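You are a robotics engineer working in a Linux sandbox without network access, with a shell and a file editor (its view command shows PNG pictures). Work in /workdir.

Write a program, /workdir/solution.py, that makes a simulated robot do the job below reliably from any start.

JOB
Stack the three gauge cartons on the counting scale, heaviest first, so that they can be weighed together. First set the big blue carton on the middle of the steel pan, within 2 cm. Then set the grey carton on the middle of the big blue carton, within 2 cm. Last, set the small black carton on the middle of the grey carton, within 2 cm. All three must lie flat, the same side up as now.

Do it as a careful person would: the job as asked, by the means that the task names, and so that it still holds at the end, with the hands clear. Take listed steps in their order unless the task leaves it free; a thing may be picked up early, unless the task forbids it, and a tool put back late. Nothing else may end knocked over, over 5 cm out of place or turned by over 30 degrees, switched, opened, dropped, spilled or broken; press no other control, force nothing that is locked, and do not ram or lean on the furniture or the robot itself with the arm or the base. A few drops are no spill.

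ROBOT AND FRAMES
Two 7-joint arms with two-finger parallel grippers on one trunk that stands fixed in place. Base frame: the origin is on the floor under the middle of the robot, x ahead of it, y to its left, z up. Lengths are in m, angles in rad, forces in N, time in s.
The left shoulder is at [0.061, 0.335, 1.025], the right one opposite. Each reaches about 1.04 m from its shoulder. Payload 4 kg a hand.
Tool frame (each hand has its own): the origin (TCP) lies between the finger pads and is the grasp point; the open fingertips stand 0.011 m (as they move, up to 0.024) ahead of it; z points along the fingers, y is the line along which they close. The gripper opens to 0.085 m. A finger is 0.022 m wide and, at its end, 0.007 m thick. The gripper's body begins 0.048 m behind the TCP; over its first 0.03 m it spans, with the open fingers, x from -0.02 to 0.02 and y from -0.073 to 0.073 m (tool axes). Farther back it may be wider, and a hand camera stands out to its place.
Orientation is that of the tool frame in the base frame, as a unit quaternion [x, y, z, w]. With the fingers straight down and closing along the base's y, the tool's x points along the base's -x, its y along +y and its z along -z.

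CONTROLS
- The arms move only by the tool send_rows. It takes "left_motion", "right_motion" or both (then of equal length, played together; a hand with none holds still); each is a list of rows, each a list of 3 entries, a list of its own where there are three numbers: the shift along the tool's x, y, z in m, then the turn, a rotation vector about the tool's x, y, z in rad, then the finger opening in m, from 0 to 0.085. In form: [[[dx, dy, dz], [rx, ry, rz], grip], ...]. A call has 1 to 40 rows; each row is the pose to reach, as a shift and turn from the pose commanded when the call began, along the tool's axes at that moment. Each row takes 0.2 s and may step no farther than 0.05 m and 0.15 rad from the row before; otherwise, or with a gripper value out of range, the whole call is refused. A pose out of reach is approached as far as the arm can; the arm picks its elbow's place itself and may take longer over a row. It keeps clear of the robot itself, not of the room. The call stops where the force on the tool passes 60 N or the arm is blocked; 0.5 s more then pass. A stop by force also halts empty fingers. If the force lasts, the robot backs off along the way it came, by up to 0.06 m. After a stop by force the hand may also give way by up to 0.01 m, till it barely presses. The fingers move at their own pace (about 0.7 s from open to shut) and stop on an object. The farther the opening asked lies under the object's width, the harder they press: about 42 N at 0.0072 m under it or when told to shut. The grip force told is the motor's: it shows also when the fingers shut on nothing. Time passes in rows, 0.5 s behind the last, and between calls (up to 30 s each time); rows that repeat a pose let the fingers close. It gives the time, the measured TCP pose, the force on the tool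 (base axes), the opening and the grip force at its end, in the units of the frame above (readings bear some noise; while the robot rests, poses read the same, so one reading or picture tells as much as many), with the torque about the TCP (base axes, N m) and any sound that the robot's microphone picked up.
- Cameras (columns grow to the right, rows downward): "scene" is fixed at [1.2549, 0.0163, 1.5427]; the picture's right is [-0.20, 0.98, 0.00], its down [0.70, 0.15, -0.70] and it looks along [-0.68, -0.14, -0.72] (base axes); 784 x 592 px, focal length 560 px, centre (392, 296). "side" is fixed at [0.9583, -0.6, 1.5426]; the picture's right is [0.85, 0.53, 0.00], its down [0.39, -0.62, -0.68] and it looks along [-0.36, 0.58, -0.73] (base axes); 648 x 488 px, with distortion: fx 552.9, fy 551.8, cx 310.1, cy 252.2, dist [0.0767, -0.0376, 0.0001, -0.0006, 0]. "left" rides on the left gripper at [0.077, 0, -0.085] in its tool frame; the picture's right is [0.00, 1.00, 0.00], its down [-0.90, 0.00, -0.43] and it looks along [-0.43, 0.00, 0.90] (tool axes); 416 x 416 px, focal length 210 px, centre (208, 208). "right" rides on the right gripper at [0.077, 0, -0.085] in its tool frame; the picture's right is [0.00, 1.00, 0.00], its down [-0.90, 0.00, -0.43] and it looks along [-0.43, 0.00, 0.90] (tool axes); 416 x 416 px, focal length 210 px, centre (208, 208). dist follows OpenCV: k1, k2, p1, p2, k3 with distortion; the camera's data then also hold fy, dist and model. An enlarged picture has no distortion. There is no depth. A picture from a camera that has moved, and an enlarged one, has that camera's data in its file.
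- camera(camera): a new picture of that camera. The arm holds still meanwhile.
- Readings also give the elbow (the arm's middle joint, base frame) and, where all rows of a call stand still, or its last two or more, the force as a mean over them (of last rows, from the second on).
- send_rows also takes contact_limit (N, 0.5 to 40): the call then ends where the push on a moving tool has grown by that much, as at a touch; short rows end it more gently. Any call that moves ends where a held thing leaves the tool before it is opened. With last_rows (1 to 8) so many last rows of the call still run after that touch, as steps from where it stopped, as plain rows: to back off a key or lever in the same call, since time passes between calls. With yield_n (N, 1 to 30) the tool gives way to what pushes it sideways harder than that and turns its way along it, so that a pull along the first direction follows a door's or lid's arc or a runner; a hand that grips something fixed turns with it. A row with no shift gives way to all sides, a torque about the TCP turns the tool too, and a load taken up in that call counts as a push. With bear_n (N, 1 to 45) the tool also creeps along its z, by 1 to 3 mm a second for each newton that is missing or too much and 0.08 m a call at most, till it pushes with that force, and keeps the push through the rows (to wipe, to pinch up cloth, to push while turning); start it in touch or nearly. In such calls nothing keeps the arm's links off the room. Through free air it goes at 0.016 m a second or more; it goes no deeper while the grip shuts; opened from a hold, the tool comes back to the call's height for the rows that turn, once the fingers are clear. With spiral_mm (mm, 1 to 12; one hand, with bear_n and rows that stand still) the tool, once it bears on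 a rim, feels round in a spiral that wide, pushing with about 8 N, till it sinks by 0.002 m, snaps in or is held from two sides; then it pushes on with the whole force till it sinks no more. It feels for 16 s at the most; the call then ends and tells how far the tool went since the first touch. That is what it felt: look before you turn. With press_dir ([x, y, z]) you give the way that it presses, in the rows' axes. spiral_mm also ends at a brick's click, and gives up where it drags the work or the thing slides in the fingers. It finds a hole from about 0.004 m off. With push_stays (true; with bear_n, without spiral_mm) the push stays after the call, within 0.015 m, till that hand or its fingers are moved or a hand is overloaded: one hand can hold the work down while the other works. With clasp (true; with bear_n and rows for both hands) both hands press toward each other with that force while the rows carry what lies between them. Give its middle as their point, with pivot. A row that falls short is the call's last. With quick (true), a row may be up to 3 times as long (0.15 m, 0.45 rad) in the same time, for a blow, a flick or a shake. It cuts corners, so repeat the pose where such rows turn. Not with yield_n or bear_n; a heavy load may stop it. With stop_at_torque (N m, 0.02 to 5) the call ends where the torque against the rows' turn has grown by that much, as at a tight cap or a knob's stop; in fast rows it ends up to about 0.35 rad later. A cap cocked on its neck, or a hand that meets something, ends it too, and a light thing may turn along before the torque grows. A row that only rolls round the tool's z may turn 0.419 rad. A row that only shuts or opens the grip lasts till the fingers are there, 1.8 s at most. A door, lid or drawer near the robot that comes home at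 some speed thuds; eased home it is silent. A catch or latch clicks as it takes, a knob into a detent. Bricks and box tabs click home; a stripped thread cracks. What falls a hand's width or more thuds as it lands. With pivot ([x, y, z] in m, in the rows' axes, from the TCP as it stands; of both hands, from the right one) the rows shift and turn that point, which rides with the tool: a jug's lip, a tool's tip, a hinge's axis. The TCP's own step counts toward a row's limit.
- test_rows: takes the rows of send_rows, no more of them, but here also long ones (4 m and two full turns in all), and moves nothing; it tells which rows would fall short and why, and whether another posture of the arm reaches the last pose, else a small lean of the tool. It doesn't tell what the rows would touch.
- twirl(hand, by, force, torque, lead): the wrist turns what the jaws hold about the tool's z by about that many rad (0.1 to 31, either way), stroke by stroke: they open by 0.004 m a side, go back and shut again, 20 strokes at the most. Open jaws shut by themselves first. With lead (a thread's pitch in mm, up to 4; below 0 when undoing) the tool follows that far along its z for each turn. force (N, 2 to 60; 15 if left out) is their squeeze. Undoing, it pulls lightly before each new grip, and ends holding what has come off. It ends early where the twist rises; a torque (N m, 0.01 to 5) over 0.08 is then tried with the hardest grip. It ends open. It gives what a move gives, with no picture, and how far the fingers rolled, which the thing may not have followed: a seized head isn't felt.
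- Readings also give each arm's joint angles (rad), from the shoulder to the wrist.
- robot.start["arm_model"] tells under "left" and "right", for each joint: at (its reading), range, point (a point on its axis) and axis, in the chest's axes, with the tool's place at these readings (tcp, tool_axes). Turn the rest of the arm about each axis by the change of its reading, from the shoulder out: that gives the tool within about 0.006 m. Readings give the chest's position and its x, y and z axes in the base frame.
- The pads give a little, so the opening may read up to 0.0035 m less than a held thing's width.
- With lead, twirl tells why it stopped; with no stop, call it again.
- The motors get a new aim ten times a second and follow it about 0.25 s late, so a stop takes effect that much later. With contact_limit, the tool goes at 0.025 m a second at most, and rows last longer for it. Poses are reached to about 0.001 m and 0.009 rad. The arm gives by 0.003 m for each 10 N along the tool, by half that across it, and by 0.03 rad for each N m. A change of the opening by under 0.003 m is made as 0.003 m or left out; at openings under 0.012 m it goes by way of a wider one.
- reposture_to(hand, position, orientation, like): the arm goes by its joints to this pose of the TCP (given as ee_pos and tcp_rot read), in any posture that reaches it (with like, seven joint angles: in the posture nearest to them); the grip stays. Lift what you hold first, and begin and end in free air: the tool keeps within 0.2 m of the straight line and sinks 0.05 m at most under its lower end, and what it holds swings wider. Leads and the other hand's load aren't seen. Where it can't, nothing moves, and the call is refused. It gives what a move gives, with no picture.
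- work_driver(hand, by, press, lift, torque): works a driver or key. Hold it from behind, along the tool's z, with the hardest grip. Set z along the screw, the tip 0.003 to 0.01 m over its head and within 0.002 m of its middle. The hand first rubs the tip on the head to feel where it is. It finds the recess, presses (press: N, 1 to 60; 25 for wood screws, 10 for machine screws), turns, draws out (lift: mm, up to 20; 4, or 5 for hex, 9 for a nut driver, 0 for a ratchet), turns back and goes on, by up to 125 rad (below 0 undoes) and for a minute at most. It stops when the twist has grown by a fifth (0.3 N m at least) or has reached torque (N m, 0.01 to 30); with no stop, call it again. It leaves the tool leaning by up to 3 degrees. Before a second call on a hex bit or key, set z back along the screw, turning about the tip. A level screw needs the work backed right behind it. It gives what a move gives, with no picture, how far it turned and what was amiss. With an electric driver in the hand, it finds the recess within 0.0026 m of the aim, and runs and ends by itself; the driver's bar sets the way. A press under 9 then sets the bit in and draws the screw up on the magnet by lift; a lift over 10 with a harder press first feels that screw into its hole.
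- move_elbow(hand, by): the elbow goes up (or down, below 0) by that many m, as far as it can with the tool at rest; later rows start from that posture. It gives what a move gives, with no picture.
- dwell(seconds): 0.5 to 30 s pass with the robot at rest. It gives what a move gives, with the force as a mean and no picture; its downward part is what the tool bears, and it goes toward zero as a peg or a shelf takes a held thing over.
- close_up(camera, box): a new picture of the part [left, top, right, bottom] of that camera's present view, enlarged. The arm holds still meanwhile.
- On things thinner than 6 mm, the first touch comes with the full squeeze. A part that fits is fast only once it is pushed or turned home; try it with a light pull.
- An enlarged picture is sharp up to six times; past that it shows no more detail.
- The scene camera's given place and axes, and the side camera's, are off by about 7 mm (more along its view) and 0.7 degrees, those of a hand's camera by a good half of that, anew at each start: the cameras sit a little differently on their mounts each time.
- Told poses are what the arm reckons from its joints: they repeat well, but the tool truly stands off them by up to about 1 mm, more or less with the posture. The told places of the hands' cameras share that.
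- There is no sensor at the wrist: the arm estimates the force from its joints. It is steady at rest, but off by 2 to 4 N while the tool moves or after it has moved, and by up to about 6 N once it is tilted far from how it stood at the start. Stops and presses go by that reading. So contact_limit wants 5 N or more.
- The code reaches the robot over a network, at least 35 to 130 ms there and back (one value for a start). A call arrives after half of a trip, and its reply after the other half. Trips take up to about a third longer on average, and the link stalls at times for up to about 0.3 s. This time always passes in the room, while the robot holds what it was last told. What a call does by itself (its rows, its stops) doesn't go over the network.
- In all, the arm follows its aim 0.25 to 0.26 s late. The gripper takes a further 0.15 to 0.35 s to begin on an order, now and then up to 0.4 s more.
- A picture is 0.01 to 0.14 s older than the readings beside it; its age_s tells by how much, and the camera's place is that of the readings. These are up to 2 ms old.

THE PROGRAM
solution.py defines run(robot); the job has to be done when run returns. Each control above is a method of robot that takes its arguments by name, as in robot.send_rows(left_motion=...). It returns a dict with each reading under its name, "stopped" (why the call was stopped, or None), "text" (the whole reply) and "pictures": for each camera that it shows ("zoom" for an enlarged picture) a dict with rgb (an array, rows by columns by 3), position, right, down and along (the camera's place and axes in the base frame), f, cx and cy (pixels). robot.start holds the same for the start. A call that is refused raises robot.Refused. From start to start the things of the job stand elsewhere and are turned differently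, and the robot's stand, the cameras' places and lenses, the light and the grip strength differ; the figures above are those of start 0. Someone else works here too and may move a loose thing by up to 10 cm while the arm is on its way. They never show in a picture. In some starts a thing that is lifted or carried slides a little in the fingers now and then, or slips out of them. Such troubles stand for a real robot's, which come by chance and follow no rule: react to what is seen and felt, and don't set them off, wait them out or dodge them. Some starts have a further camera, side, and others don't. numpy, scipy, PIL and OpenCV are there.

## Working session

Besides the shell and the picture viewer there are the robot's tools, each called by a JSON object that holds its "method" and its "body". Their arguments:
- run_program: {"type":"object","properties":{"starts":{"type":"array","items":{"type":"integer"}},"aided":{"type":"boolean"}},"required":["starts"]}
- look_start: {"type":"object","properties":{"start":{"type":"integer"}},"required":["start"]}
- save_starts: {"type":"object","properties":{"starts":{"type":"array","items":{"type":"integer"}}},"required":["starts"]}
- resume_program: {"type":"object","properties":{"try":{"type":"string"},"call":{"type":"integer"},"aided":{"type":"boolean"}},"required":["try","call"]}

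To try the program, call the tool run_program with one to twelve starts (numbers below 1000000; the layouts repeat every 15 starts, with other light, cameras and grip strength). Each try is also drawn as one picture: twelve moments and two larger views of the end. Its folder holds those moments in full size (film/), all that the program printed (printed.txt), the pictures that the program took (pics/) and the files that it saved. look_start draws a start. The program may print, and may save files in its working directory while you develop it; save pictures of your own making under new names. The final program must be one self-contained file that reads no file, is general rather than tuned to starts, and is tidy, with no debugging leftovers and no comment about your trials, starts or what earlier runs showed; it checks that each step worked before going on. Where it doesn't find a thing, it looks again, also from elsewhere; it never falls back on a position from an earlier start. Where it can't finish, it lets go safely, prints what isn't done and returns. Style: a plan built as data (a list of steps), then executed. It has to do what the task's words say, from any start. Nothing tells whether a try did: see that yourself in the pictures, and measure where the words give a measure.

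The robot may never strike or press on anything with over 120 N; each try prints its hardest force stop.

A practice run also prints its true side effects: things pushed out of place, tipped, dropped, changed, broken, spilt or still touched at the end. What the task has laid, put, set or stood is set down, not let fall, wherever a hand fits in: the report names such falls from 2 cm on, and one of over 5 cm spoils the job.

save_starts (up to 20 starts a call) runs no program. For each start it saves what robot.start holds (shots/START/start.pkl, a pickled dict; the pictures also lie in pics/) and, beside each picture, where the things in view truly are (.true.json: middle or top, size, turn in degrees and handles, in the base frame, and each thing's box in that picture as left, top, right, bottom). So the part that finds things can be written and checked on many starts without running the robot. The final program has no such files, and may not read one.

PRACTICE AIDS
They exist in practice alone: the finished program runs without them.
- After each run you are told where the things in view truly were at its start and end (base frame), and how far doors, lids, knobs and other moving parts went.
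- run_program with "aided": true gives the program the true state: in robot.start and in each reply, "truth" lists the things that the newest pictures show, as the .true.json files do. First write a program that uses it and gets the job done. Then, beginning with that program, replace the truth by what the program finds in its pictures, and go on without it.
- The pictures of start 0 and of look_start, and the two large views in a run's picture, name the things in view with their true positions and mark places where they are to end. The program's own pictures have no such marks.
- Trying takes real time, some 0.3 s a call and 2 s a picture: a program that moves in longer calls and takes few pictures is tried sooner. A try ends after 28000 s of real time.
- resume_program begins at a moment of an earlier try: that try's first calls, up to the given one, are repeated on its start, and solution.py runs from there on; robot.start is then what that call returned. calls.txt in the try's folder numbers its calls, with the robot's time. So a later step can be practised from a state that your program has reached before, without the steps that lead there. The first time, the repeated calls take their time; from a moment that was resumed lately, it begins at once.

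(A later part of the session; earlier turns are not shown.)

View /workdir/pics/m0.png

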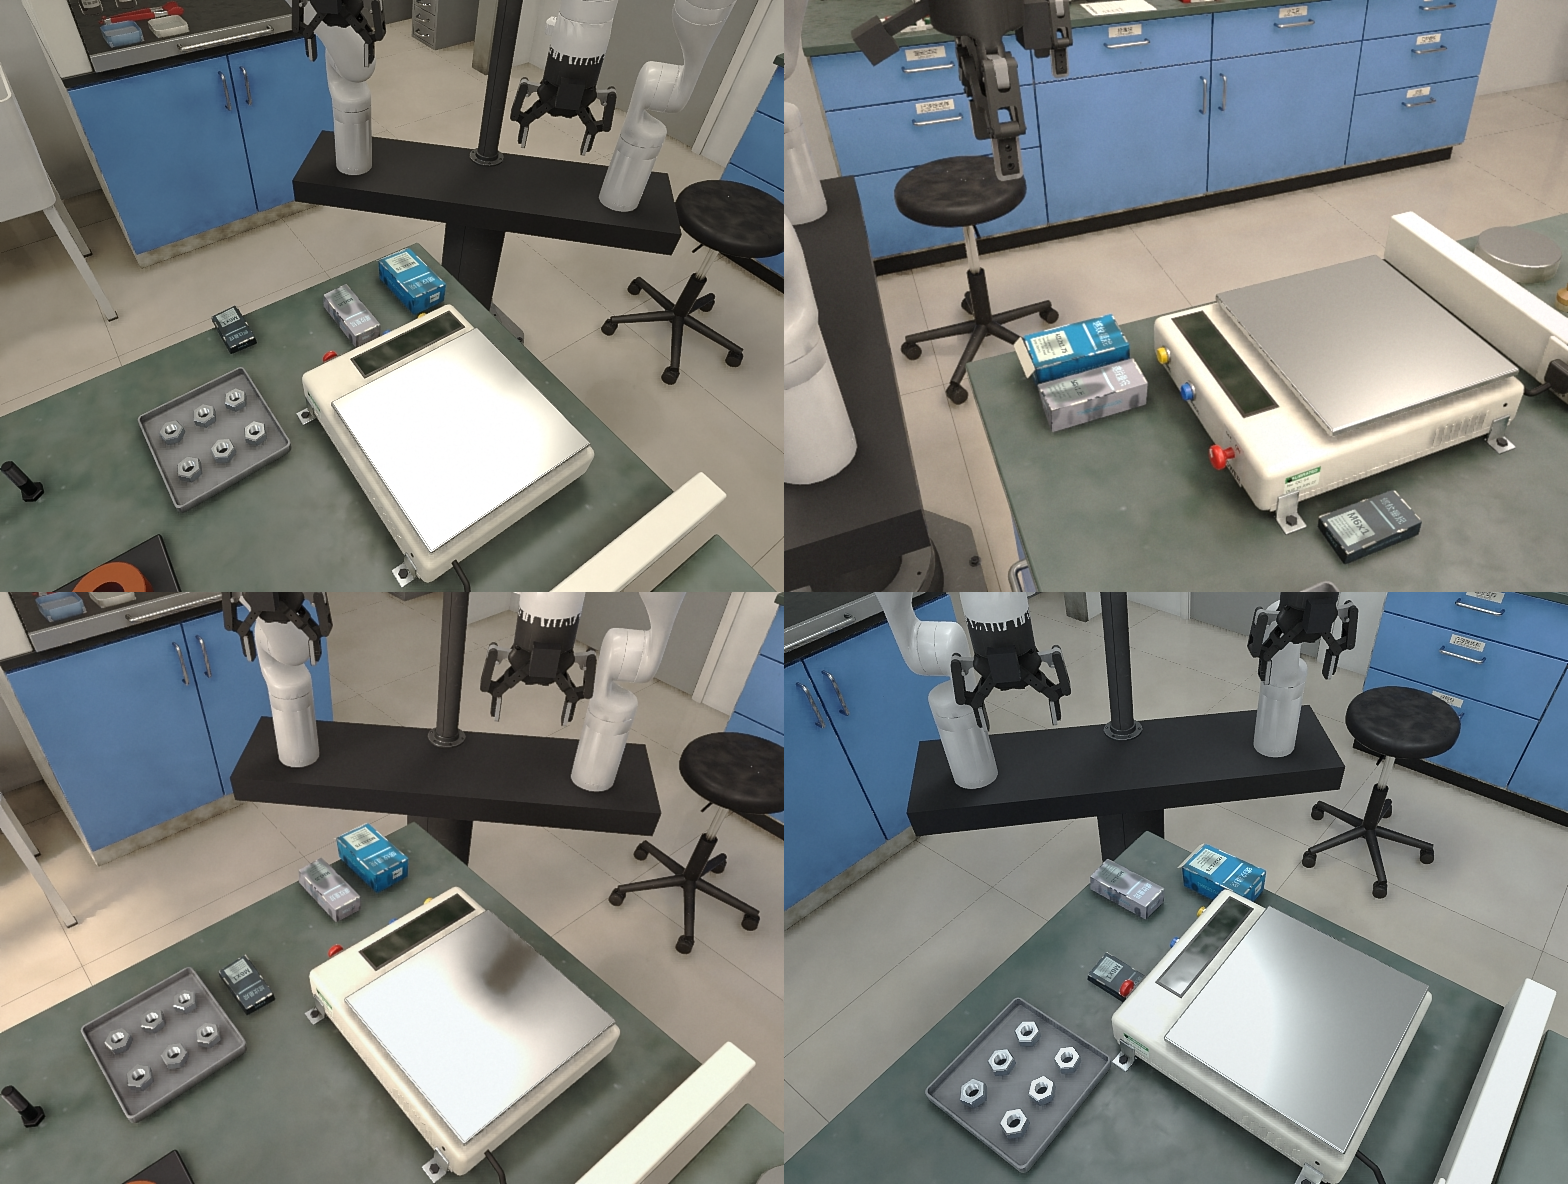

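View /workdir/pics/m1.png

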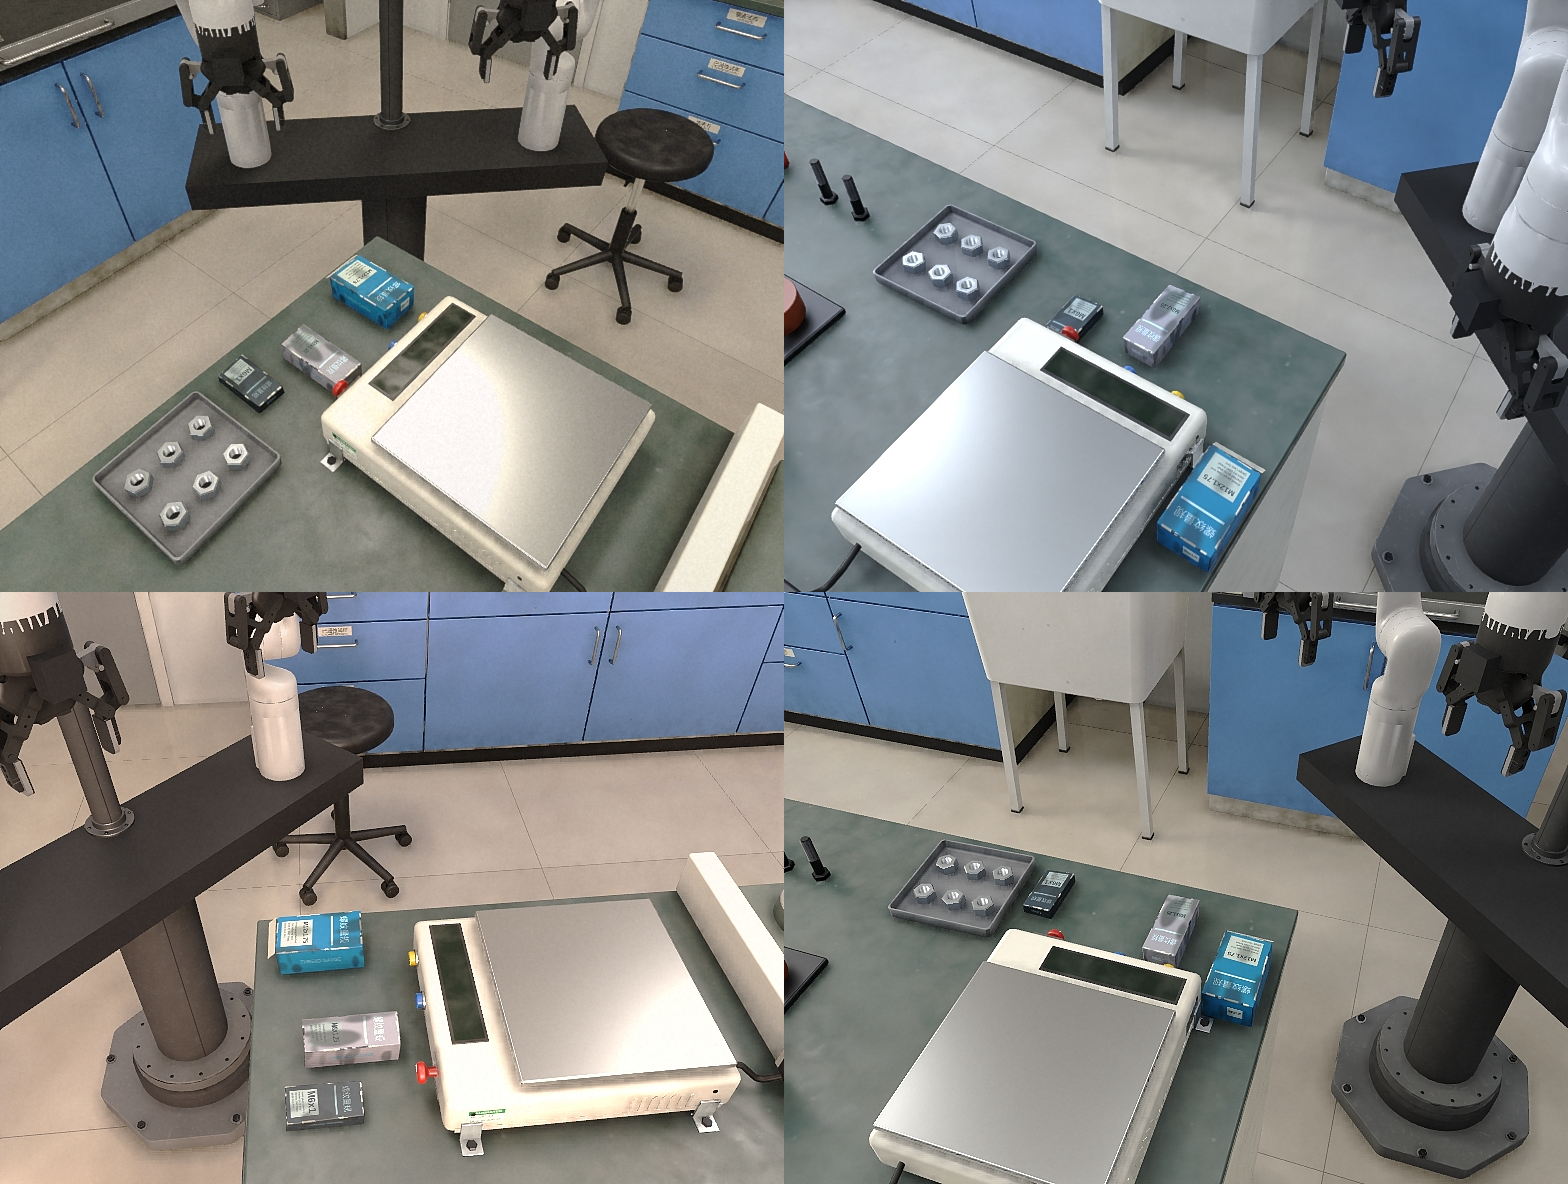

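View /workdir/pics/m2.png

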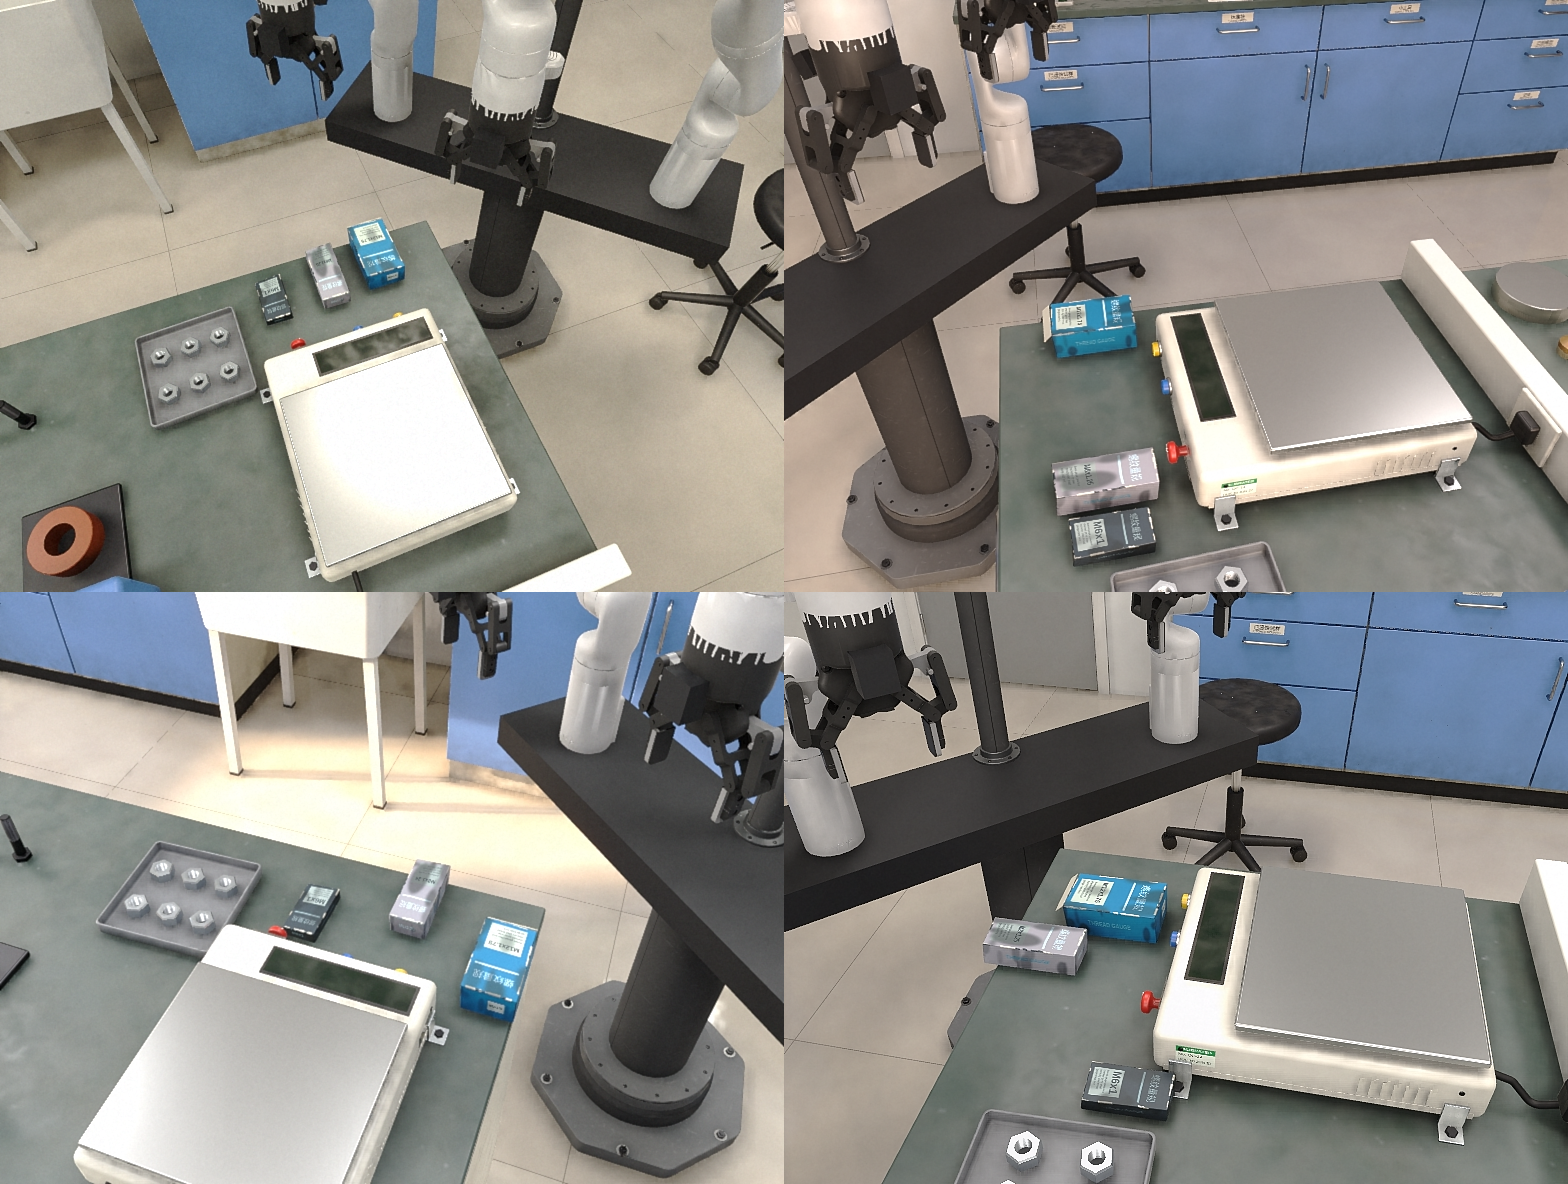

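View /workdir/pics/m3.png

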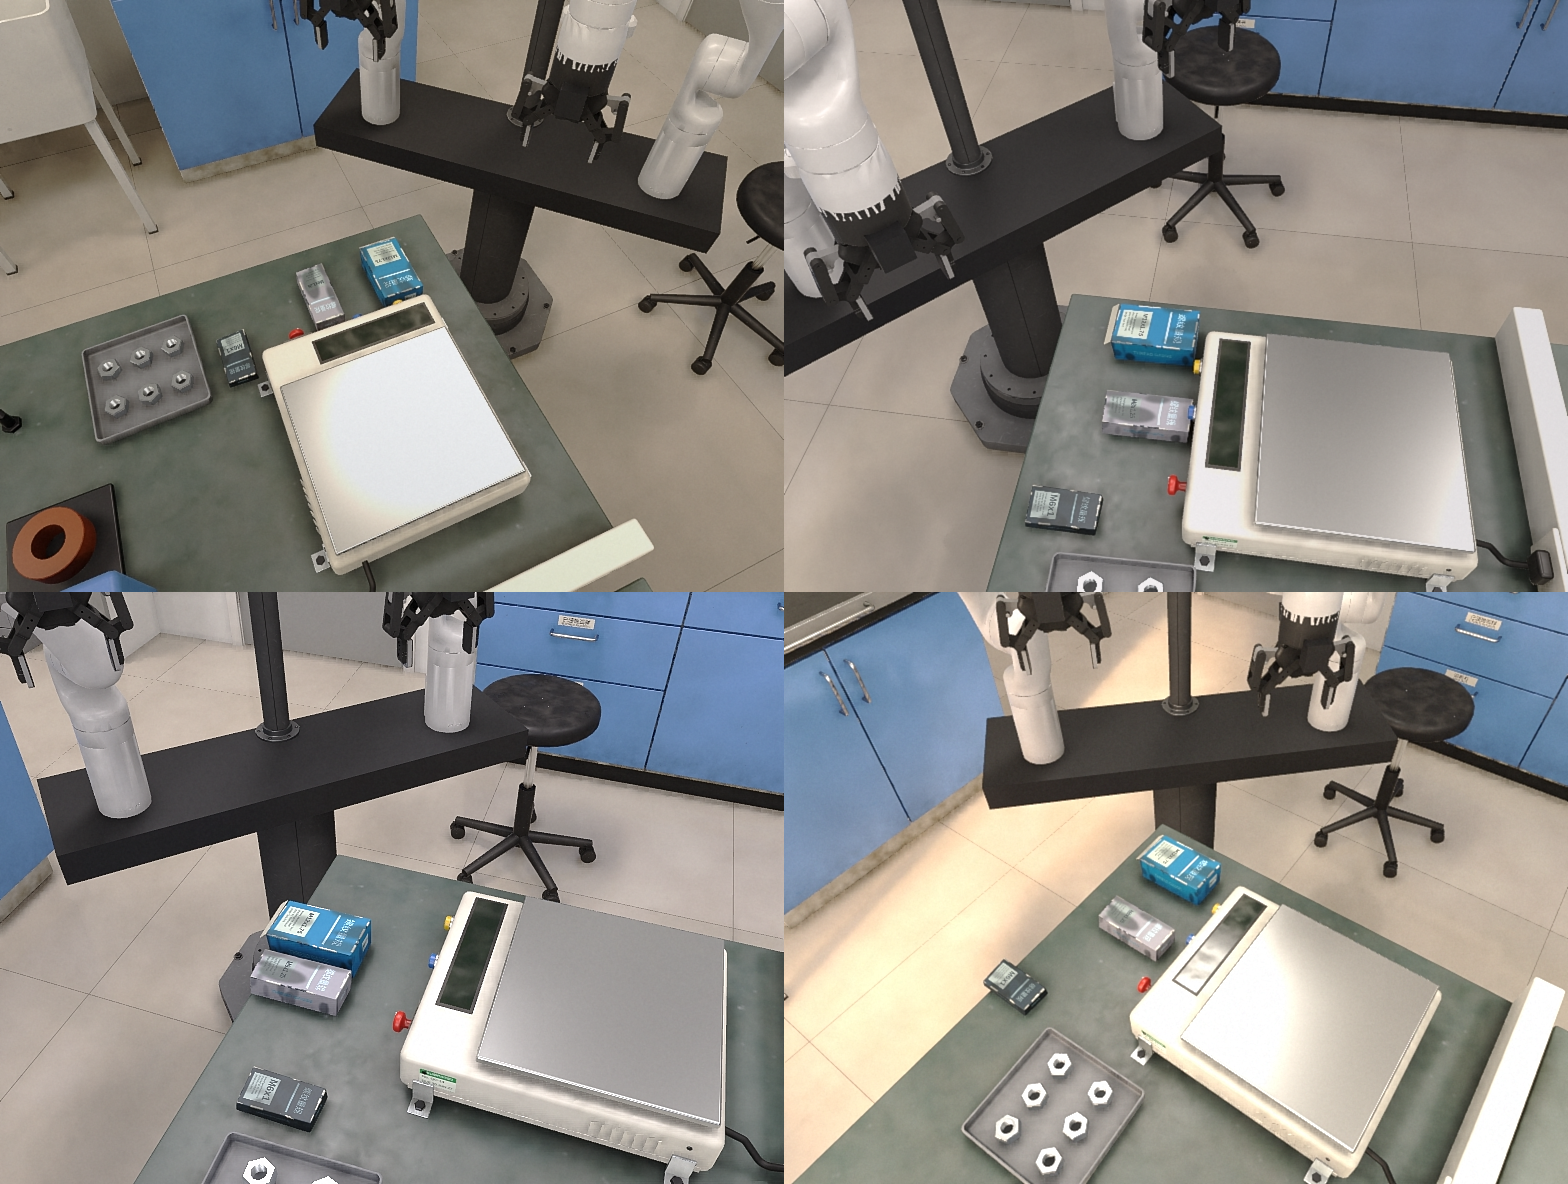

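```bash
cd /workdir; cat > truth.py <<'E'
import json,glob,pickle,numpy as np
def truth(s):
    out={}
    for f in sorted(glob.glob(f'/workdir/shots/{s}/pics/*.true.json')):
        for t in json.load(open(f))['things']:
            n=t['name']
            if n=='gauge carton':
                h=t['size'][2]
                n='blue' if h>0.04 else 'grey' if h>0.026 else 'black'
            elif n=='counting scale pan': n='pan'
            out.setdefault(n,t)
    return out
def start(s): return pickle.load(open(f'/workdir/shots/{s}/start.pkl','rb'))
E
python3 -c "
from truth import *
for s in range(20):
    d=start(s); T=truth(s)
    print('---',s, 'side' in d['pictures'], 'L',d['left_ee_pos'],'R',d['right_ee_pos'],d['chest position'][2], d['pictures']['scene'].get('dist'))
    pan=T['pan']; a=np.radians(pan['yaw']); R=np.array([[np.cos(a),np.sin(a)],[-np.sin(a),np.cos(a)]])
    print('   pan',pan['top'],pan['size'],pan['yaw'], [k for k in T if k not in ('pan','blue','grey','black') and 'button' not in k])
    print('   ',' | '.join(f\"{k} {T[k]['centre']} {T[k]['yaw']} rel {np.round(R@(np.array(T[k]['centre'][:2])-pan['top'][:2]),3)}\" for k in ('blue','grey','black')))
print({tuple(truth(s)[k]['size']) for s in range(20) for k in ('blue','grey','black')})
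"
```

```text
--- 0 True L [0.4468, 0.1068, 1.0888] R [0.3848, -0.2525, 1.1624] 1.0249 None
   pan [0.849, 0.029, 0.888] [0.22, 0.2] -45.0 []
    blue [0.525, -0.097, 0.822] -45.0 rel [-0.14  -0.318] | grey [0.632, -0.181, 0.817] -45.0 rel [-0.005 -0.302] | black [0.701, -0.372, 0.809] -45.0 rel [ 0.179 -0.388]
--- 1 True L [0.4544, -0.0673, 1.0929] R [0.3011, -0.4521, 1.145] 1.0248 None
   pan [0.67, -0.53, 0.888] [0.22, 0.2] -90.0 ['counting scale power switch']
    blue [0.374, -0.367, 0.822] -90.0 rel [-0.163 -0.296] | grey [0.376, -0.44, 0.817] -90.0 rel [-0.09  -0.294] | black [0.566, -0.719, 0.809] -90.0 rel [ 0.189 -0.104]
--- 2 True L [0.4397, 0.1348, 1.1177] R [0.4024, -0.2225, 1.1636] 1.0248 None
   pan [0.778, 0.099, 0.888] [0.22, 0.2] -45.0 ['scale pan', 'counting scale power switch']
    blue [0.448, -0.098, 0.822] -45.0 rel [-0.094 -0.373] | grey [0.532, -0.156, 0.817] -45.0 rel [ 0.006 -0.354] | black [0.73, -0.24, 0.809] -45.0 rel [ 0.206 -0.274]
--- 3 True L [0.4036, 0.2212, 1.1155] R [0.4254, -0.1746, 1.096] 1.0248 None
   pan [0.813, 0.134, 0.888] [0.22, 0.2] -45.0 ['counting scale power switch', 'large hex nut']
    blue [0.514, 0.102, 0.824] -45.0 rel [-0.189 -0.234] | grey [0.508, -0.054, 0.817] -45.0 rel [-0.083 -0.349] | black [0.677, -0.083, 0.809] -45.0 rel [ 0.057 -0.25 ]
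--- 4 True L [0.4376, 0.1405, 1.1063] R [0.479, -0.2567, 1.0712] 1.0249 None
   pan [0.884, 0.064, 0.888] [0.22, 0.2] -45.0 ['counting scale power switch', 'large hex nut']
    blue [0.583, -0.094, 0.822] -45.0 rel [-0.101 -0.325] | grey [0.714, -0.174, 0.817] -45.0 rel [ 0.048 -0.288] | black [0.74, -0.275, 0.809] -45.0 rel [ 0.138 -0.342]
--- 5 True L [0.43, 0.1616, 1.0784] R [0.4033, -0.2218, 1.1454] 1.0248 None
   pan [0.884, 0.064, 0.888] [0.22, 0.2] -45.0 []
    blue [0.664, 0.115, 0.824] -45.0 rel [-0.192 -0.12 ] | grey [0.661, -0.159, 0.817] -45.0 rel [ 0.    -0.315] | black [0.782, -0.195, 0.809] -45.0 rel [ 0.111 -0.255]
--- 6 True L [0.3645, 0.0941, 1.1539] R [0.4003, -0.2258, 1.1732] 1.0248 None
   pan [0.849, 0.099, 0.888] [0.22, 0.2] -45.0 []
    blue [0.505, -0.027, 0.822] -45.0 rel [-0.154 -0.332] | grey [0.646, -0.114, 0.817] -45.0 rel [ 0.007 -0.294] | black [0.677, -0.197, 0.809] -45.0 rel [ 0.088 -0.331]
--- 7 True L [0.3598, 0.1095, 1.1462] R [0.4143, -0.1996, 1.1486] 1.0249 None
   pan [0.919, 0.099, 0.888] [0.22, 0.2] -45.0 []
    blue [0.619, 0.049, 0.822] -45.0 rel [-0.177 -0.247] | grey [0.66, -0.071, 0.817] -45.0 rel [-0.063 -0.303] | black [0.791, -0.238, 0.809] -45.0 rel [ 0.148 -0.329]
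--- 8 True L [0.5424, 0.0337, 1.1088] R [0.4486, -0.3076, 1.0948] 1.0247 None
   pan [0.849, 0.029, 0.888] [0.22, 0.2] -45.0 ['scale pan', 'counting scale power switch', 'large hex nut']
    blue [0.516, -0.157, 0.822] -45.0 rel [-0.104 -0.367] | grey [0.596, -0.214, 0.817] -45.0 rel [-0.007 -0.351] | black [0.677, -0.28, 0.809] -45.0 rel [ 0.097 -0.34 ]
--- 9 True L [0.364, 0.0964, 1.1513] R [0.4309, -0.161, 1.1266] 1.0248 None
   pan [0.848, 0.099, 0.888] [0.22, 0.2] -45.0 ['counting scale power switch']
    blue [0.518, 0.023, 0.822] -45.0 rel [-0.18  -0.287] | grey [0.699, -0.169, 0.817] -45.0 rel [ 0.084 -0.295] | black [0.744, -0.216, 0.809] -45.0 rel [ 0.149 -0.296]
--- 10 True L [0.4071, 0.213, 1.1599] R [0.4362, -0.1448, 1.1107] 1.0249 None
   pan [0.848, 0.17, 0.888] [0.22, 0.2] -45.0 ['counting scale power switch']
    blue [0.51, 0.11, 0.822] -45.0 rel [-0.197 -0.281] | grey [0.546, -0.042, 0.817] -45.0 rel [-0.064 -0.363] | black [0.688, -0.09, 0.809] -45.0 rel [ 0.071 -0.297]
--- 11 True L [0.4513, 0.0879, 1.1122] R [0.4918, -0.298, 1.0851] 1.0246 None
   pan [0.813, 0.064, 0.888] [0.22, 0.2] -45.0 ['counting scale power switch', 'large hex nut', 'scale pan']
    blue [0.537, -0.086, 0.822] -45.0 rel [-0.089 -0.301] | grey [0.542, -0.198, 0.817] -45.0 rel [-0.006 -0.377] | black [0.779, -0.209, 0.811] -45.0 rel [ 0.169 -0.217]
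--- 12 True L [0.4457, 0.1131, 1.0792] R [0.3966, -0.2317, 1.1243] 1.0247 None
   pan [0.849, 0.028, 0.888] [0.22, 0.2] -45.0 []
    blue [0.563, -0.1, 0.822] -45.0 rel [-0.112 -0.293] | grey [0.655, -0.192, 0.817] -45.0 rel [ 0.018 -0.293] | black [0.808, -0.266, 0.809] -45.0 rel [ 0.179 -0.237]
--- 13 True L [0.4237, 0.1781, 1.1519] R [0.4769, -0.2602, 1.07] 1.0248 None
   pan [0.849, 0.099, 0.888] [0.22, 0.2] -45.0 ['counting scale power switch', 'large hex nut']
    blue [0.544, 0.01, 0.822] -45.0 rel [-0.153 -0.279] | grey [0.644, -0.073, 0.817] -45.0 rel [-0.023 -0.267] | black [0.682, -0.228, 0.809] -45.0 rel [ 0.113 -0.349]
--- 14 True L [0.4539, 0.0735, 1.1074] R [0.4046, -0.3627, 1.1552] 1.0247 None
   pan [0.884, 0.064, 0.888] [0.22, 0.2] -45.0 []
    blue [0.6, -0.174, 0.822] -45.0 rel [-0.033 -0.369] | grey [0.658, -0.219, 0.817] -45.0 rel [ 0.04 -0.36] | black [0.798, -0.296, 0.809] -45.0 rel [ 0.194 -0.315]
--- 15 True L [0.4497, 0.0926, 1.0732] R [0.3936, -0.2378, 1.1426] 1.0248 None
   pan [0.849, 0.029, 0.888] [0.22, 0.2] -45.0 ['scale pan']
    blue [0.525, -0.097, 0.822] -45.0 rel [-0.14  -0.318] | grey [0.632, -0.181, 0.817] -45.0 rel [-0.005 -0.302] | black [0.701, -0.372, 0.809] -45.0 rel [ 0.179 -0.388]
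--- 16 True L [0.4594, -0.022, 1.1778] R [0.3155, -0.4425, 1.1699] 1.0247 None
   pan [0.67, -0.53, 0.888] [0.22, 0.2] -90.0 ['counting scale power switch']
    blue [0.374, -0.367, 0.822] -90.0 rel [-0.163 -0.296] | grey [0.376, -0.44, 0.817] -90.0 rel [-0.09  -0.294] | black [0.566, -0.719, 0.809] -90.0 rel [ 0.189 -0.104]
--- 17 True L [0.4544, 0.0698, 1.0897] R [0.369, -0.2745, 1.1592] 1.0249 None
   pan [0.778, 0.099, 0.888] [0.22, 0.2] -45.0 ['counting scale power switch', 'scale pan']
    blue [0.448, -0.098, 0.822] -45.0 rel [-0.094 -0.373] | grey [0.532, -0.155, 0.817] -45.0 rel [ 0.006 -0.354] | black [0.731, -0.239, 0.809] -45.0 rel [ 0.206 -0.272]
--- 18 True L [0.4021, 0.2229, 1.1303] R [0.4223, -0.1812, 1.1544] 1.0249 None
   pan [0.813, 0.135, 0.888] [0.22, 0.2] -45.0 ['counting scale power switch']
    blue [0.514, 0.102, 0.824] -45.0 rel [-0.188 -0.235] | grey [0.508, -0.054, 0.817] -45.0 rel [-0.082 -0.349] | black [0.677, -0.082, 0.809] -45.0 rel [ 0.057 -0.25 ]
--- 19 True L [0.4465, 0.1067, 1.0929] R [0.4056, -0.2162, 1.1131] 1.0248 None
   pan [0.884, 0.064, 0.888] [0.22, 0.2] -45.0 []
    blue [0.583, -0.094, 0.822] -45.0 rel [-0.101 -0.325] | grey [0.714, -0.174, 0.817] -45.0 rel [ 0.048 -0.288] | black [0.74, -0.275, 0.809] -45.0 rel [ 0.138 -0.342]
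{(0.05, 0.12, 0.034), (0.049, 0.09, 0.018), (0.07, 0.13, 0.045)}
```

```bash
cd /workdir; python3 -c "
from truth import *
for s in (3,5,11,1): print(s,[(k,truth(s)[k].get('tilt'),truth(s)[k].get('foot_top_z')) for k in ('blue','grey','black')])
T=truth(2); pan=T['pan']; a=np.radians(pan['yaw']); R=np.array([[np.cos(a),np.sin(a)],[-np.sin(a),np.cos(a)]])
for k in T:
    if 'scale' in k: 
        t=T[k]; c=t.get('centre',t.get('top')); print(k,t,R@(np.array(c[:2])-pan['top'][:2]))
print(truth(3)['large hex nut'])
m=start(0)['arm_model']['left']; P=np.array(m['point']); print(np.linalg.norm(np.diff(np.vstack([P,m['tcp']]),axis=0),axis=1), np.linalg.norm(P[3]-P[1]),np.linalg.norm(P[5]-P[3]))
for s in range(15): d=start(s); print(s,d['left_joint angles'],d['right_joint angles'])
"
cat > solution.py <<'E'
import numpy as np, pickle
from scipy.spatial.transform import Rotation as Rot
def toolR(head,tilt):
    d=np.array([np.cos(head),np.sin(head),0]); up=np.array([0,0,1.])
    z=np.sin(tilt)*d-np.cos(tilt)*up; x=np.cos(tilt)*d+np.sin(tilt)*up
    return np.column_stack([x,np.cross(z,x),z])
def run(robot):
    st={'r':robot.start}; log=[]
    def pose(h): return np.array(st['r'][h+'_ee_pos']),Rot.from_quat(st['r'][h+'_tcp_rot']).as_matrix()
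    def rows(h,p,R,g,step=.04,turn=.13):
        p0,R0=pose(h); d=R0.T@(p-p0); rv=Rot.from_matrix(R0.T@R).as_rotvec()
        n=int(max(1,np.ceil(np.linalg.norm(d)/step),np.ceil(np.linalg.norm(rv)/turn)))
        return [[list(d*i/n),list(rv*i/n),g] for i in range(1,n+1)]
    def go(h,p,R,g=.085,**k):
        r=robot.send_rows(**{h+'_motion':rows(h,np.array(p),R,g)},**k); st['r']=r
        q,Q=pose(h); print('go',h,np.round(p,3),'err',np.round(q-p,4),np.round(Rot.from_matrix(Q.T@R).as_rotvec(),4),r['stopped'],r[h+'_joint angles'],r[h+'_force'],list(r.get('pictures',{})),r['t'])
        return r
    def snap(c,box=None):
        r=robot.camera(camera=c) if box is None else robot.close_up(camera=c,box=box)
        log.append(r); return r
    T={t['name']+str(t.get('size',[0,0,0])[-1]):t for t in robot.start['truth']}
    print(robot.start['truth'])
    pan=[t for t in robot.start['truth'] if t['name']=='counting scale pan'][0]
    a=np.radians(pan['yaw']); U=np.array([np.cos(a),np.sin(a),0]); V=np.array([-np.sin(a),np.cos(a),0]); C=np.array(pan['top']); head=a+np.pi/2
    r=go('left',[.35,.42,1.15],pose('left')[1]); print(r['text']); print(r.keys())
    R=toolR(head,np.radians(45))
    r=robot.test_rows(right_motion=rows('right',C-.3*V+[0,0,.17],R,.085,1,1)); print(r)
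    try:
        r=robot.reposture_to(hand='right',position=list(C-.3*V+[0,0,.17]),orientation=list(Rot.from_matrix(R).as_quat())); st['r']=r; print(r['text'])
    except robot.Refused as e: print('refused',e)
    r=snap('right'); print(r['text']); print({k:(v.shape if k=='rgb' else v) for k,v in r['pictures']['right'].items()})
    r=snap('right',[0,0,416,416]); print(r['text']); print({k:(v.shape if k=='rgb' else v) for k,v in r['pictures']['zoom'].items()})
    r=snap('right',[104,104,312,312]); print({k:(v.shape if k=='rgb' else v) for k,v in r['pictures']['zoom'].items()})
    snap('scene'); snap('side')
    for u,v,z,dh,t in [(0,-.3,.07,0,45),(.15,-.3,.1,0,45),(.22,-.2,.1,.4,45),(.2,-.15,.2,.4,55),(0,-.12,.2,0,55),(-.14,-.3,.1,0,45),(-.14,-.3,.1,-.6,45),(0,-.35,.1,0,65)]:
        go('right',C+u*U+v*V+[0,0,z],toolR(head+dh,np.radians(t)))
        snap('right',[0,0,416,416])
    pickle.dump(log,open('log.pkl','wb'))
E
```

```text
3 [('blue', 2, [0.8, 0.848]), ('grey', 0, [0.8, 0.834]), ('black', 0, [0.8, 0.818])]
5 [('blue', 3, [0.8, 0.848]), ('grey', 0, [0.8, 0.834]), ('black', 0, [0.8, 0.818])]
11 [('blue', 0, [0.8, 0.845]), ('grey', 0, [0.8, 0.834]), ('black', 2, [0.8, 0.821])]
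1 [('blue', 0, [0.8, 0.845]), ('grey', 0, [0.8, 0.834]), ('black', 0, [0.8, 0.818])]
counting scale tare button {'name': 'counting scale tare button', 'centre': [0.568, 0.016, 0.847], 'handles': [[0.565, 0.013, 0.847]], 'moves': 'slides', 'axis': [0.71, 0.71, 0.0], 'now': -0.0, 'shut_open': [0.0, 0.003], 'box': [142, 225, 151, 234]} [-0.08980256 -0.20718229]
counting scale one piece button {'name': 'counting scale one piece button', 'centre': [0.617, -0.033, 0.847], 'handles': [[0.614, -0.036, 0.847]], 'moves': 'slides', 'axis': [0.71, 0.71, 0.0], 'now': -0.0, 'shut_open': [0.0, 0.003], 'box': [121, 246, 130, 255]} [-0.0205061  -0.20718229]
scale pan {'name': 'scale pan', 'centre': [0.778, 0.099, 0.883], 'moves': 'slides', 'axis': [0.0, 0.0, -1.0], 'now': -0.0, 'shut_open': [-0.002, 0.006], 'box': [116, 254, 272, 368]} [0. 0.]
counting scale power switch {'name': 'counting scale power switch', 'centre': [0.682, -0.11, 0.845], 'handles': [[0.68, -0.112, 0.845]], 'moves': 'turns', 'axis': [0.71, 0.71, 0.0], 'pivot': [0.693, -0.099, 0.845], 'now': 0.0, 'shut_open': [0.0, 70.0], 'box': [90, 268, 100, 278]} [ 0.07990307 -0.21566757]
{'name': 'large hex nut', 'centre': [0.744, -0.216, 0.812], 'size': [0.03, 0.035, 0.017], 'yaw': -70.0, 'tilt': 0, 'foot_top_z': [0.804, 0.821], 'box': [26, 280, 44, 294]}
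[0.12851183 0.21043417 0.21049249 0.20846825 0.10599972 0.16750006
 0.142     ] 0.4207482501449055 0.31443888118360935
0 [0.147, 0.379, -0.574, 1.314, 0.202, 1.506, 2.442] [2.236, -0.55, 1.239, 1.463, 0.536, 1.834, 2.244]
1 [0.841, 0.628, 0.134, 0.826, -0.079, 1.691, 2.4] [-1.018, -0.106, -0.466, 1.627, -0.047, 1.609, -2.59]
2 [0.089, 0.319, -0.562, 1.295, 0.168, 1.573, 2.513] [2.346, -0.428, 1.491, 1.396, 0.435, 1.761, 2.367]
3 [-0.668, 0.353, -1.365, 1.492, 0.346, 1.573, 2.457] [-0.201, 0.291, -0.819, 1.45, 0.211, 1.491, 2.529]
4 [0.005, 0.328, -0.667, 1.342, 0.201, 1.539, 2.489] [-0.45, 0.417, -0.946, 1.428, 0.337, 1.468, 2.653]
5 [0.007, 0.278, -0.56, 1.475, 0.147, 1.431, 2.573] [-0.597, 0.271, -1.201, 1.401, 0.251, 1.637, 2.569]
6 [0.614, 0.175, -0.052, 1.321, 0.009, 1.648, 2.477] [-0.503, 0.211, -1.025, 1.318, 0.18, 1.71, 2.655]
7 [0.496, 0.145, -0.162, 1.382, 0.023, 1.616, 2.485] [-0.305, 0.239, -0.869, 1.342, 0.182, 1.641, 2.604]
8 [0.49, 0.668, -0.164, 0.709, 0.105, 1.772, 2.541] [-0.827, 0.607, -1.578, 1.471, 0.614, 1.656, 2.452]
9 [0.564, 0.169, -0.11, 1.335, 0.019, 1.637, 2.47] [0.002, 0.272, -0.586, 1.33, 0.148, 1.583, 2.571]
10 [-0.07, 0.155, -0.48, 1.344, 0.072, 1.66, 2.742] [0.005, 0.314, -0.648, 1.339, 0.188, 1.55, 2.508]
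11 [0.367, 0.372, -0.295, 1.201, 0.106, 1.583, 2.499] [-0.641, 0.545, -1.239, 1.363, 0.511, 1.581, 2.601]
12 [0.159, 0.361, -0.524, 1.358, 0.18, 1.468, 2.47] [-0.749, 0.375, -1.473, 1.489, 0.374, 1.613, 2.44]
13 [0.042, 0.225, -0.471, 1.29, 0.101, 1.651, 2.648] [-0.55, 0.485, -1.147, 1.436, 0.442, 1.497, 2.559]
14 [0.433, 0.393, -0.232, 1.182, 0.087, 1.578, 2.494] [1.908, -0.492, 1.353, 1.457, 0.492, 1.772, 2.665]
```

{"method": "run_program", "body": {"starts": [2], "aided": true}}

```text
start 2: the program ran to its end; ended at 26 s after 24 calls; force stops 0; side effects: none; picture: runs/002_start2/film.png
truly, at the start (base frame, m): gauge carton middle [0.448, -0.098, 0.822], turned -45.0 degrees; counting scale pan top [0.778, 0.099, 0.888], turned -45.0 degrees; gauge carton middle [0.532, -0.156, 0.817], turned -45.0 degrees; gauge carton middle [0.73, -0.24, 0.809], turned -45.0 degrees; counting scale tare button middle [0.568, 0.016, 0.847], slid to -0.0 (shut 0.0, open 0.003); counting scale one piece button middle [0.617, -0.033, 0.847], slid to -0.0 (shut 0.0, open 0.003); scale pan middle [0.778, 0.099, 0.883], slid to -0.0 (shut -0.002, open 0.006); counting scale power switch middle [0.682, -0.11, 0.845], turned to 0.0 degrees (shut 0.0, open 70.0)
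truly, at the end (base frame, m): gauge carton middle [0.448, -0.098, 0.822], turned -45.0 degrees; counting scale pan top [0.778, 0.099, 0.888], turned -45.0 degrees; gauge carton middle [0.532, -0.156, 0.817], turned -45.0 degrees; gauge carton middle [0.73, -0.24, 0.809], turned -45.0 degrees; counting scale one piece button middle [0.617, -0.033, 0.847], slid to -0.0 (shut 0.0, open 0.003); counting scale power switch middle [0.682, -0.11, 0.845], turned to 0.0 degrees (shut 0.0, open 70.0); counting scale tare button middle [0.568, 0.016, 0.847], slid to -0.0 (shut 0.0, open 0.003); large hex nut middle [0.775, -0.317, 0.812], turned -70.0 degrees; first sorting bench top drawer middle [0.665, -0.141, 0.665], slid to 0.0 (shut 0.0, open 0.38); large hex nut middle [0.822, -0.266, 0.812], turned -63.0 degrees; scale pan middle [0.778, 0.099, 0.883], slid to -0.0 (shut -0.002, open 0.006); large hex nut middle [0.811, -0.352, 0.812], turned -62.0 degrees; grey counting tray middle [0.835, -0.326, 0.81], turned -43.0 degrees; large hex nut middle [0.859, -0.3, 0.812], turned -43.0 degrees; large hex nut middle [0.848, -0.386, 0.812], turned -31.0 degrees; large hex nut middle [0.896, -0.334, 0.812], turned -59.0 degrees
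truly, parts that move: counting scale tare button slides from 0 (shut) to 3 (open) mm: -0 at the start, -0 to -0 on the way, -0 at the end; counting scale one piece button slides from 0 (shut) to 3 (open) mm: -0 at the start, -0 to -0 on the way, -0 at the end; scale pan slides from -2 (shut) to 6 (open) mm: -0 at the start, -0 to -0 on the way, -0 at the end; counting scale power switch turns from 0 (shut) to 70 (open) degrees: 0 at the start, 0 to 0 on the way, 0 at the end; first sorting bench top drawer slides from 0 (shut) to 380 (open) mm: 0 at the start, 0 to 0 on the way, 0 at the end
0.355, -0.148]
right_force: [-2.4, -0.4, 0.6]
right_torque: [-0.24, 0.03, -0.2]
right_width: 0.0852
right_grasp_force: 0.2
right_joint angles: [0.576, 0.213, 0.494, 1.915, -1.066, 0.641, 1.424]
right_elbow: [0.1401, -0.2851, 1.435]
chest position: [0.0001, 0.0, 1.0248]
chest axes: [[1.0, 0.0, 0.0], [0.0, 1.0, 0.0], [0.0, 0.0, 1.0]]
taken
{'position': array([ 0.5623, -0.1173,  1.1719]), 'right': array([ 0.7074, -0.7069, -0.0025]), 'down': array([-0.6662, -0.6655, -0.3366]), 'along': array([ 0.2363,  0.2399, -0.9417]), 'f': 210.0, 'cx': 208.0, 'cy': 208.0, 'age_s': 0.039, 'rgb': (416, 416, 3)}
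1.00 times; it has an f, cx and cy of its own
{'position': array([ 0.5622, -0.1172,  1.1719]), 'right': array([ 0.7075, -0.7067, -0.0022]), 'down': array([-0.666 , -0.6657, -0.3366]), 'along': array([ 0.2365,  0.2397, -0.9417]), 'f': 210.0, 'cx': 208.0, 'cy': 208.0, 'age_s': 0.025, 'rgb': (416, 416, 3)}
{'position': array([ 0.5622, -0.1172,  1.172 ]), 'right': array([ 0.7075, -0.7067, -0.002 ]), 'down': array([-0.6659, -0.6657, -0.3366]), 'along': array([ 0.2366,  0.2395, -0.9417]), 'f': 420.0, 'cx': 208.0, 'cy': 208.0, 'age_s': 0.035, 'rgb': (416, 416, 3)}
go right [ 0.566 -0.113  0.958] err [-0.0005 -0.0002 -0.0008] [-0.0018  0.0003  0.0006] None [0.318, 0.374, 0.19, 2.073, -1.56, 0.494, 2.0] [-1.8, -0.2, -0.1] [] 11.4
go right [ 0.672 -0.219  0.988] err [0.0001 0.0002 0.0001] [-0.0049  0.0016  0.0013] None [0.108, 0.518, 0.309, 1.695, -1.203, 0.81, 1.738] [-1.3, 0.1, -0.9] [] 12.9
go right [ 0.792 -0.198  0.988] err [-0.0003 -0.0016  0.0007] [ 0.0027  0.0063 -0.0059] None [-0.009, 0.96, 0.29, 0.808, -1.031, 1.328, 1.571] [-2.5, 1.9, -1.2] [] 14.6
go right [ 0.813 -0.148  1.088] err [-0.0003  0.0009 -0.0005] [0.0028 0.0031 0.0052] None [-0.023, 0.958, 0.204, 0.621, -1.108, 1.37, 1.433] [-0.7, 1.9, -2.6] [] 15.9
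go right [0.693 0.014 1.088] err [0.0008 0.0001 0.0005] [-0.0008 -0.0075  0.002 ] None [0.508, 0.49, 0.253, 1.525, -1.222, 0.513, 1.375] [-1.8, 0.6, -0.9] [] 18.7
go right [ 0.467 -0.014  0.988] err [-0.0003  0.0013  0.0007] [-0.0005  0.0042 -0.0065] None [0.593, 0.202, 0.028, 2.183, -1.655, 0.159, 1.803] [-1.0, 0.4, 0.2] [] 21.5
go right [ 0.467 -0.014  0.988] err [-0.0007  0.      0.001 ] [-0.0012 -0.0044  0.0007] None [1.758, 0.396, 1.044, 2.115, -2.506, -0.208, 1.878] [-1.8, -1.2, -1.4] [] 23.8
go right [ 0.531 -0.148  0.988] err [ 0.0001  0.0001 -0.0005] [0.0021 0.0051 0.0002] None [0.654, 0.536, 0.97, 2.41, -2.0, 1.325, 2.552] [-1.5, -0.4, -2.3] [] 26.2
```

```bash
cd /workdir; ls runs/002_start2 runs/002_start2/pics; head -c 3500 runs/002_start2/printed.txt | tail -c 2300; cat runs/002_start2/calls.txt | head -8; python3 -c "
import pickle,numpy as np
from PIL import Image
L=pickle.load(open('runs/002_start2/log.pkl','rb'))
ims=[list(r['pictures'].values())[0]['rgb'] for r in L]
ims=[i for i in ims if i.shape[0]==416][2:]
W=Image.new('RGB',(416*3,416*3))
for i,m in enumerate(ims): W.paste(Image.fromarray(m),((i%3)*416,(i//3)*416))
W.save('pics/a.png')"
```

```text
runs/002_start2:
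calls.txt
film
film.png
log.pkl
pics
printed.txt
solution.py

runs/002_start2/pics:
000_left.json
000_left.png
000_right.json
000_right.png
000_scene.json
000_scene.png
000_side.json
000_side.png
005_right.json
005_right.png
006_zoom.json
006_zoom.png
007_zoom.json
007_zoom.png
008_scene.json
008_scene.png
009_side.json
009_side.png
011_zoom.json
011_zoom.png
013_zoom.json
013_zoom.png
015_zoom.json
015_zoom.png
018_zoom.json
018_zoom.png
020_zoom.json
020_zoom.png
023_zoom.json
023_zoom.png
025_zoom.json
025_zoom.png
027_zoom.json
027_zoom.png
0.71, 0.71, 0.0], 'pivot': [0.693, -0.099, 0.845], 'now': 0.0, 'shut_open': [0.0, 70.0]}]
go left [0.35 0.42 1.15] err [ 0.     -0.0002  0.    ] [-0.004  0.006  0.   ] None [-1.597, 0.384, -1.803, 1.527, 0.374, 1.693, 2.967] [-1.2, 1.0, 0.7] [] 4.1
t: 4.1
left_ee_pos: [0.35, 0.4198, 1.15]
left_tcp_rot: [0.0, 1.0, -0.002, 0.003]
left_force: [-1.2, 1.0, 0.7]
left_torque: [-0.09, -0.34, -0.05]
left_width: 0.0852
left_grasp_force: 0.1
left_joint angles: [-1.597, 0.384, -1.803, 1.527, 0.374, 1.693, 2.967]
left_elbow: [0.043, 0.481, 1.4171]
right_ee_pos: [0.4026, -0.2226, 1.1636]
right_tcp_rot: [0.0, 1.0, 0.001, 0.001]
right_force: [-0.2, 0.2, -0.1]
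right_torque: [-0.07, 0.03, 0.04]
right_width: 0.0852
right_grasp_force: 0.0
right_joint angles: [2.346, -0.428, 1.491, 1.395, 0.435, 1.761, 2.367]
right_elbow: [0.186, -0.443, 1.41]
left joints allow a turn about the tool's z of: [0.698, -6.283]
chest position: [0.0002, -0.0001, 1.0248]
chest axes: [[1.0, 0.0, -0.0001], [0.0, 1.0, 0.0001], [0.0001, -0.0001, 1.0]]
dict_keys(['stopped', 'text', 't', 'left_ee_pos', 'left_tcp_rot', 'left_force', 'left_torque', 'left_width', 'left_grasp_force', 'left_joint angles', 'left_elbow', 'right_ee_pos', 'right_tcp_rot', 'right_force', 'right_torque', 'right_width', 'right_grasp_force', 'right_joint angles', 'right_elbow', "left joints allow a turn about the tool's z of", 'chest position', 'chest axes', 'truth', 'pictures'])
{'stopped': None, 'text': 'every row is in reach', 'every row is in reach': '', 'truth': [{'name': 'gauge carton', 'centre': [0.448, -0.098, 0.822], 'size': [0.07, 0.13, 0.045], 'yaw': -45.0, 'tilt': 0, 'foot_top_z': [0.8, 0.845]}, {'name': 'counting scale pan', 'top': [0.778, 0.099, 0.888], 'size': [0.22, 0.2], 'yaw': -45.0}, {'name': 'gauge carton', 'centre': [0.532, -0.156, 0.817], 'size': [0.05, 0.12, 0.034], 'yaw': -45.0, 'tilt': 0, 'foot_top_z': [0.8, 0.834]}, {'name': 'gauge carton', 'centre': [0.73, -0.24, 0.809], 'size': [0.049, 0.09, 0.018], 'yaw': -45.0, 'tilt': 0, 'foot_top_z': [0.8, 0.818]}, {'name': 'counting scale one piece button', 'centre': [0.617, -0.033, 0.847], 'handles': [[0.614, -0.036, 0.847]], 'moves': 'slides', 'axis': [0.71, 0.71, 0.0], 'now': -0.0, 'shut_open': [0.0, 0.003]}, {'name': 'counting scale tare button', 'centre': [0.568, 0.0161 4.1 s send_rows
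2 4.2 s test_rows
3 9.5 s reposture_to
4 9.7 s camera
5 9.8 s close_up
6 9.9 s close_up
7 10.0 s camera
8 10.1 s camera
```

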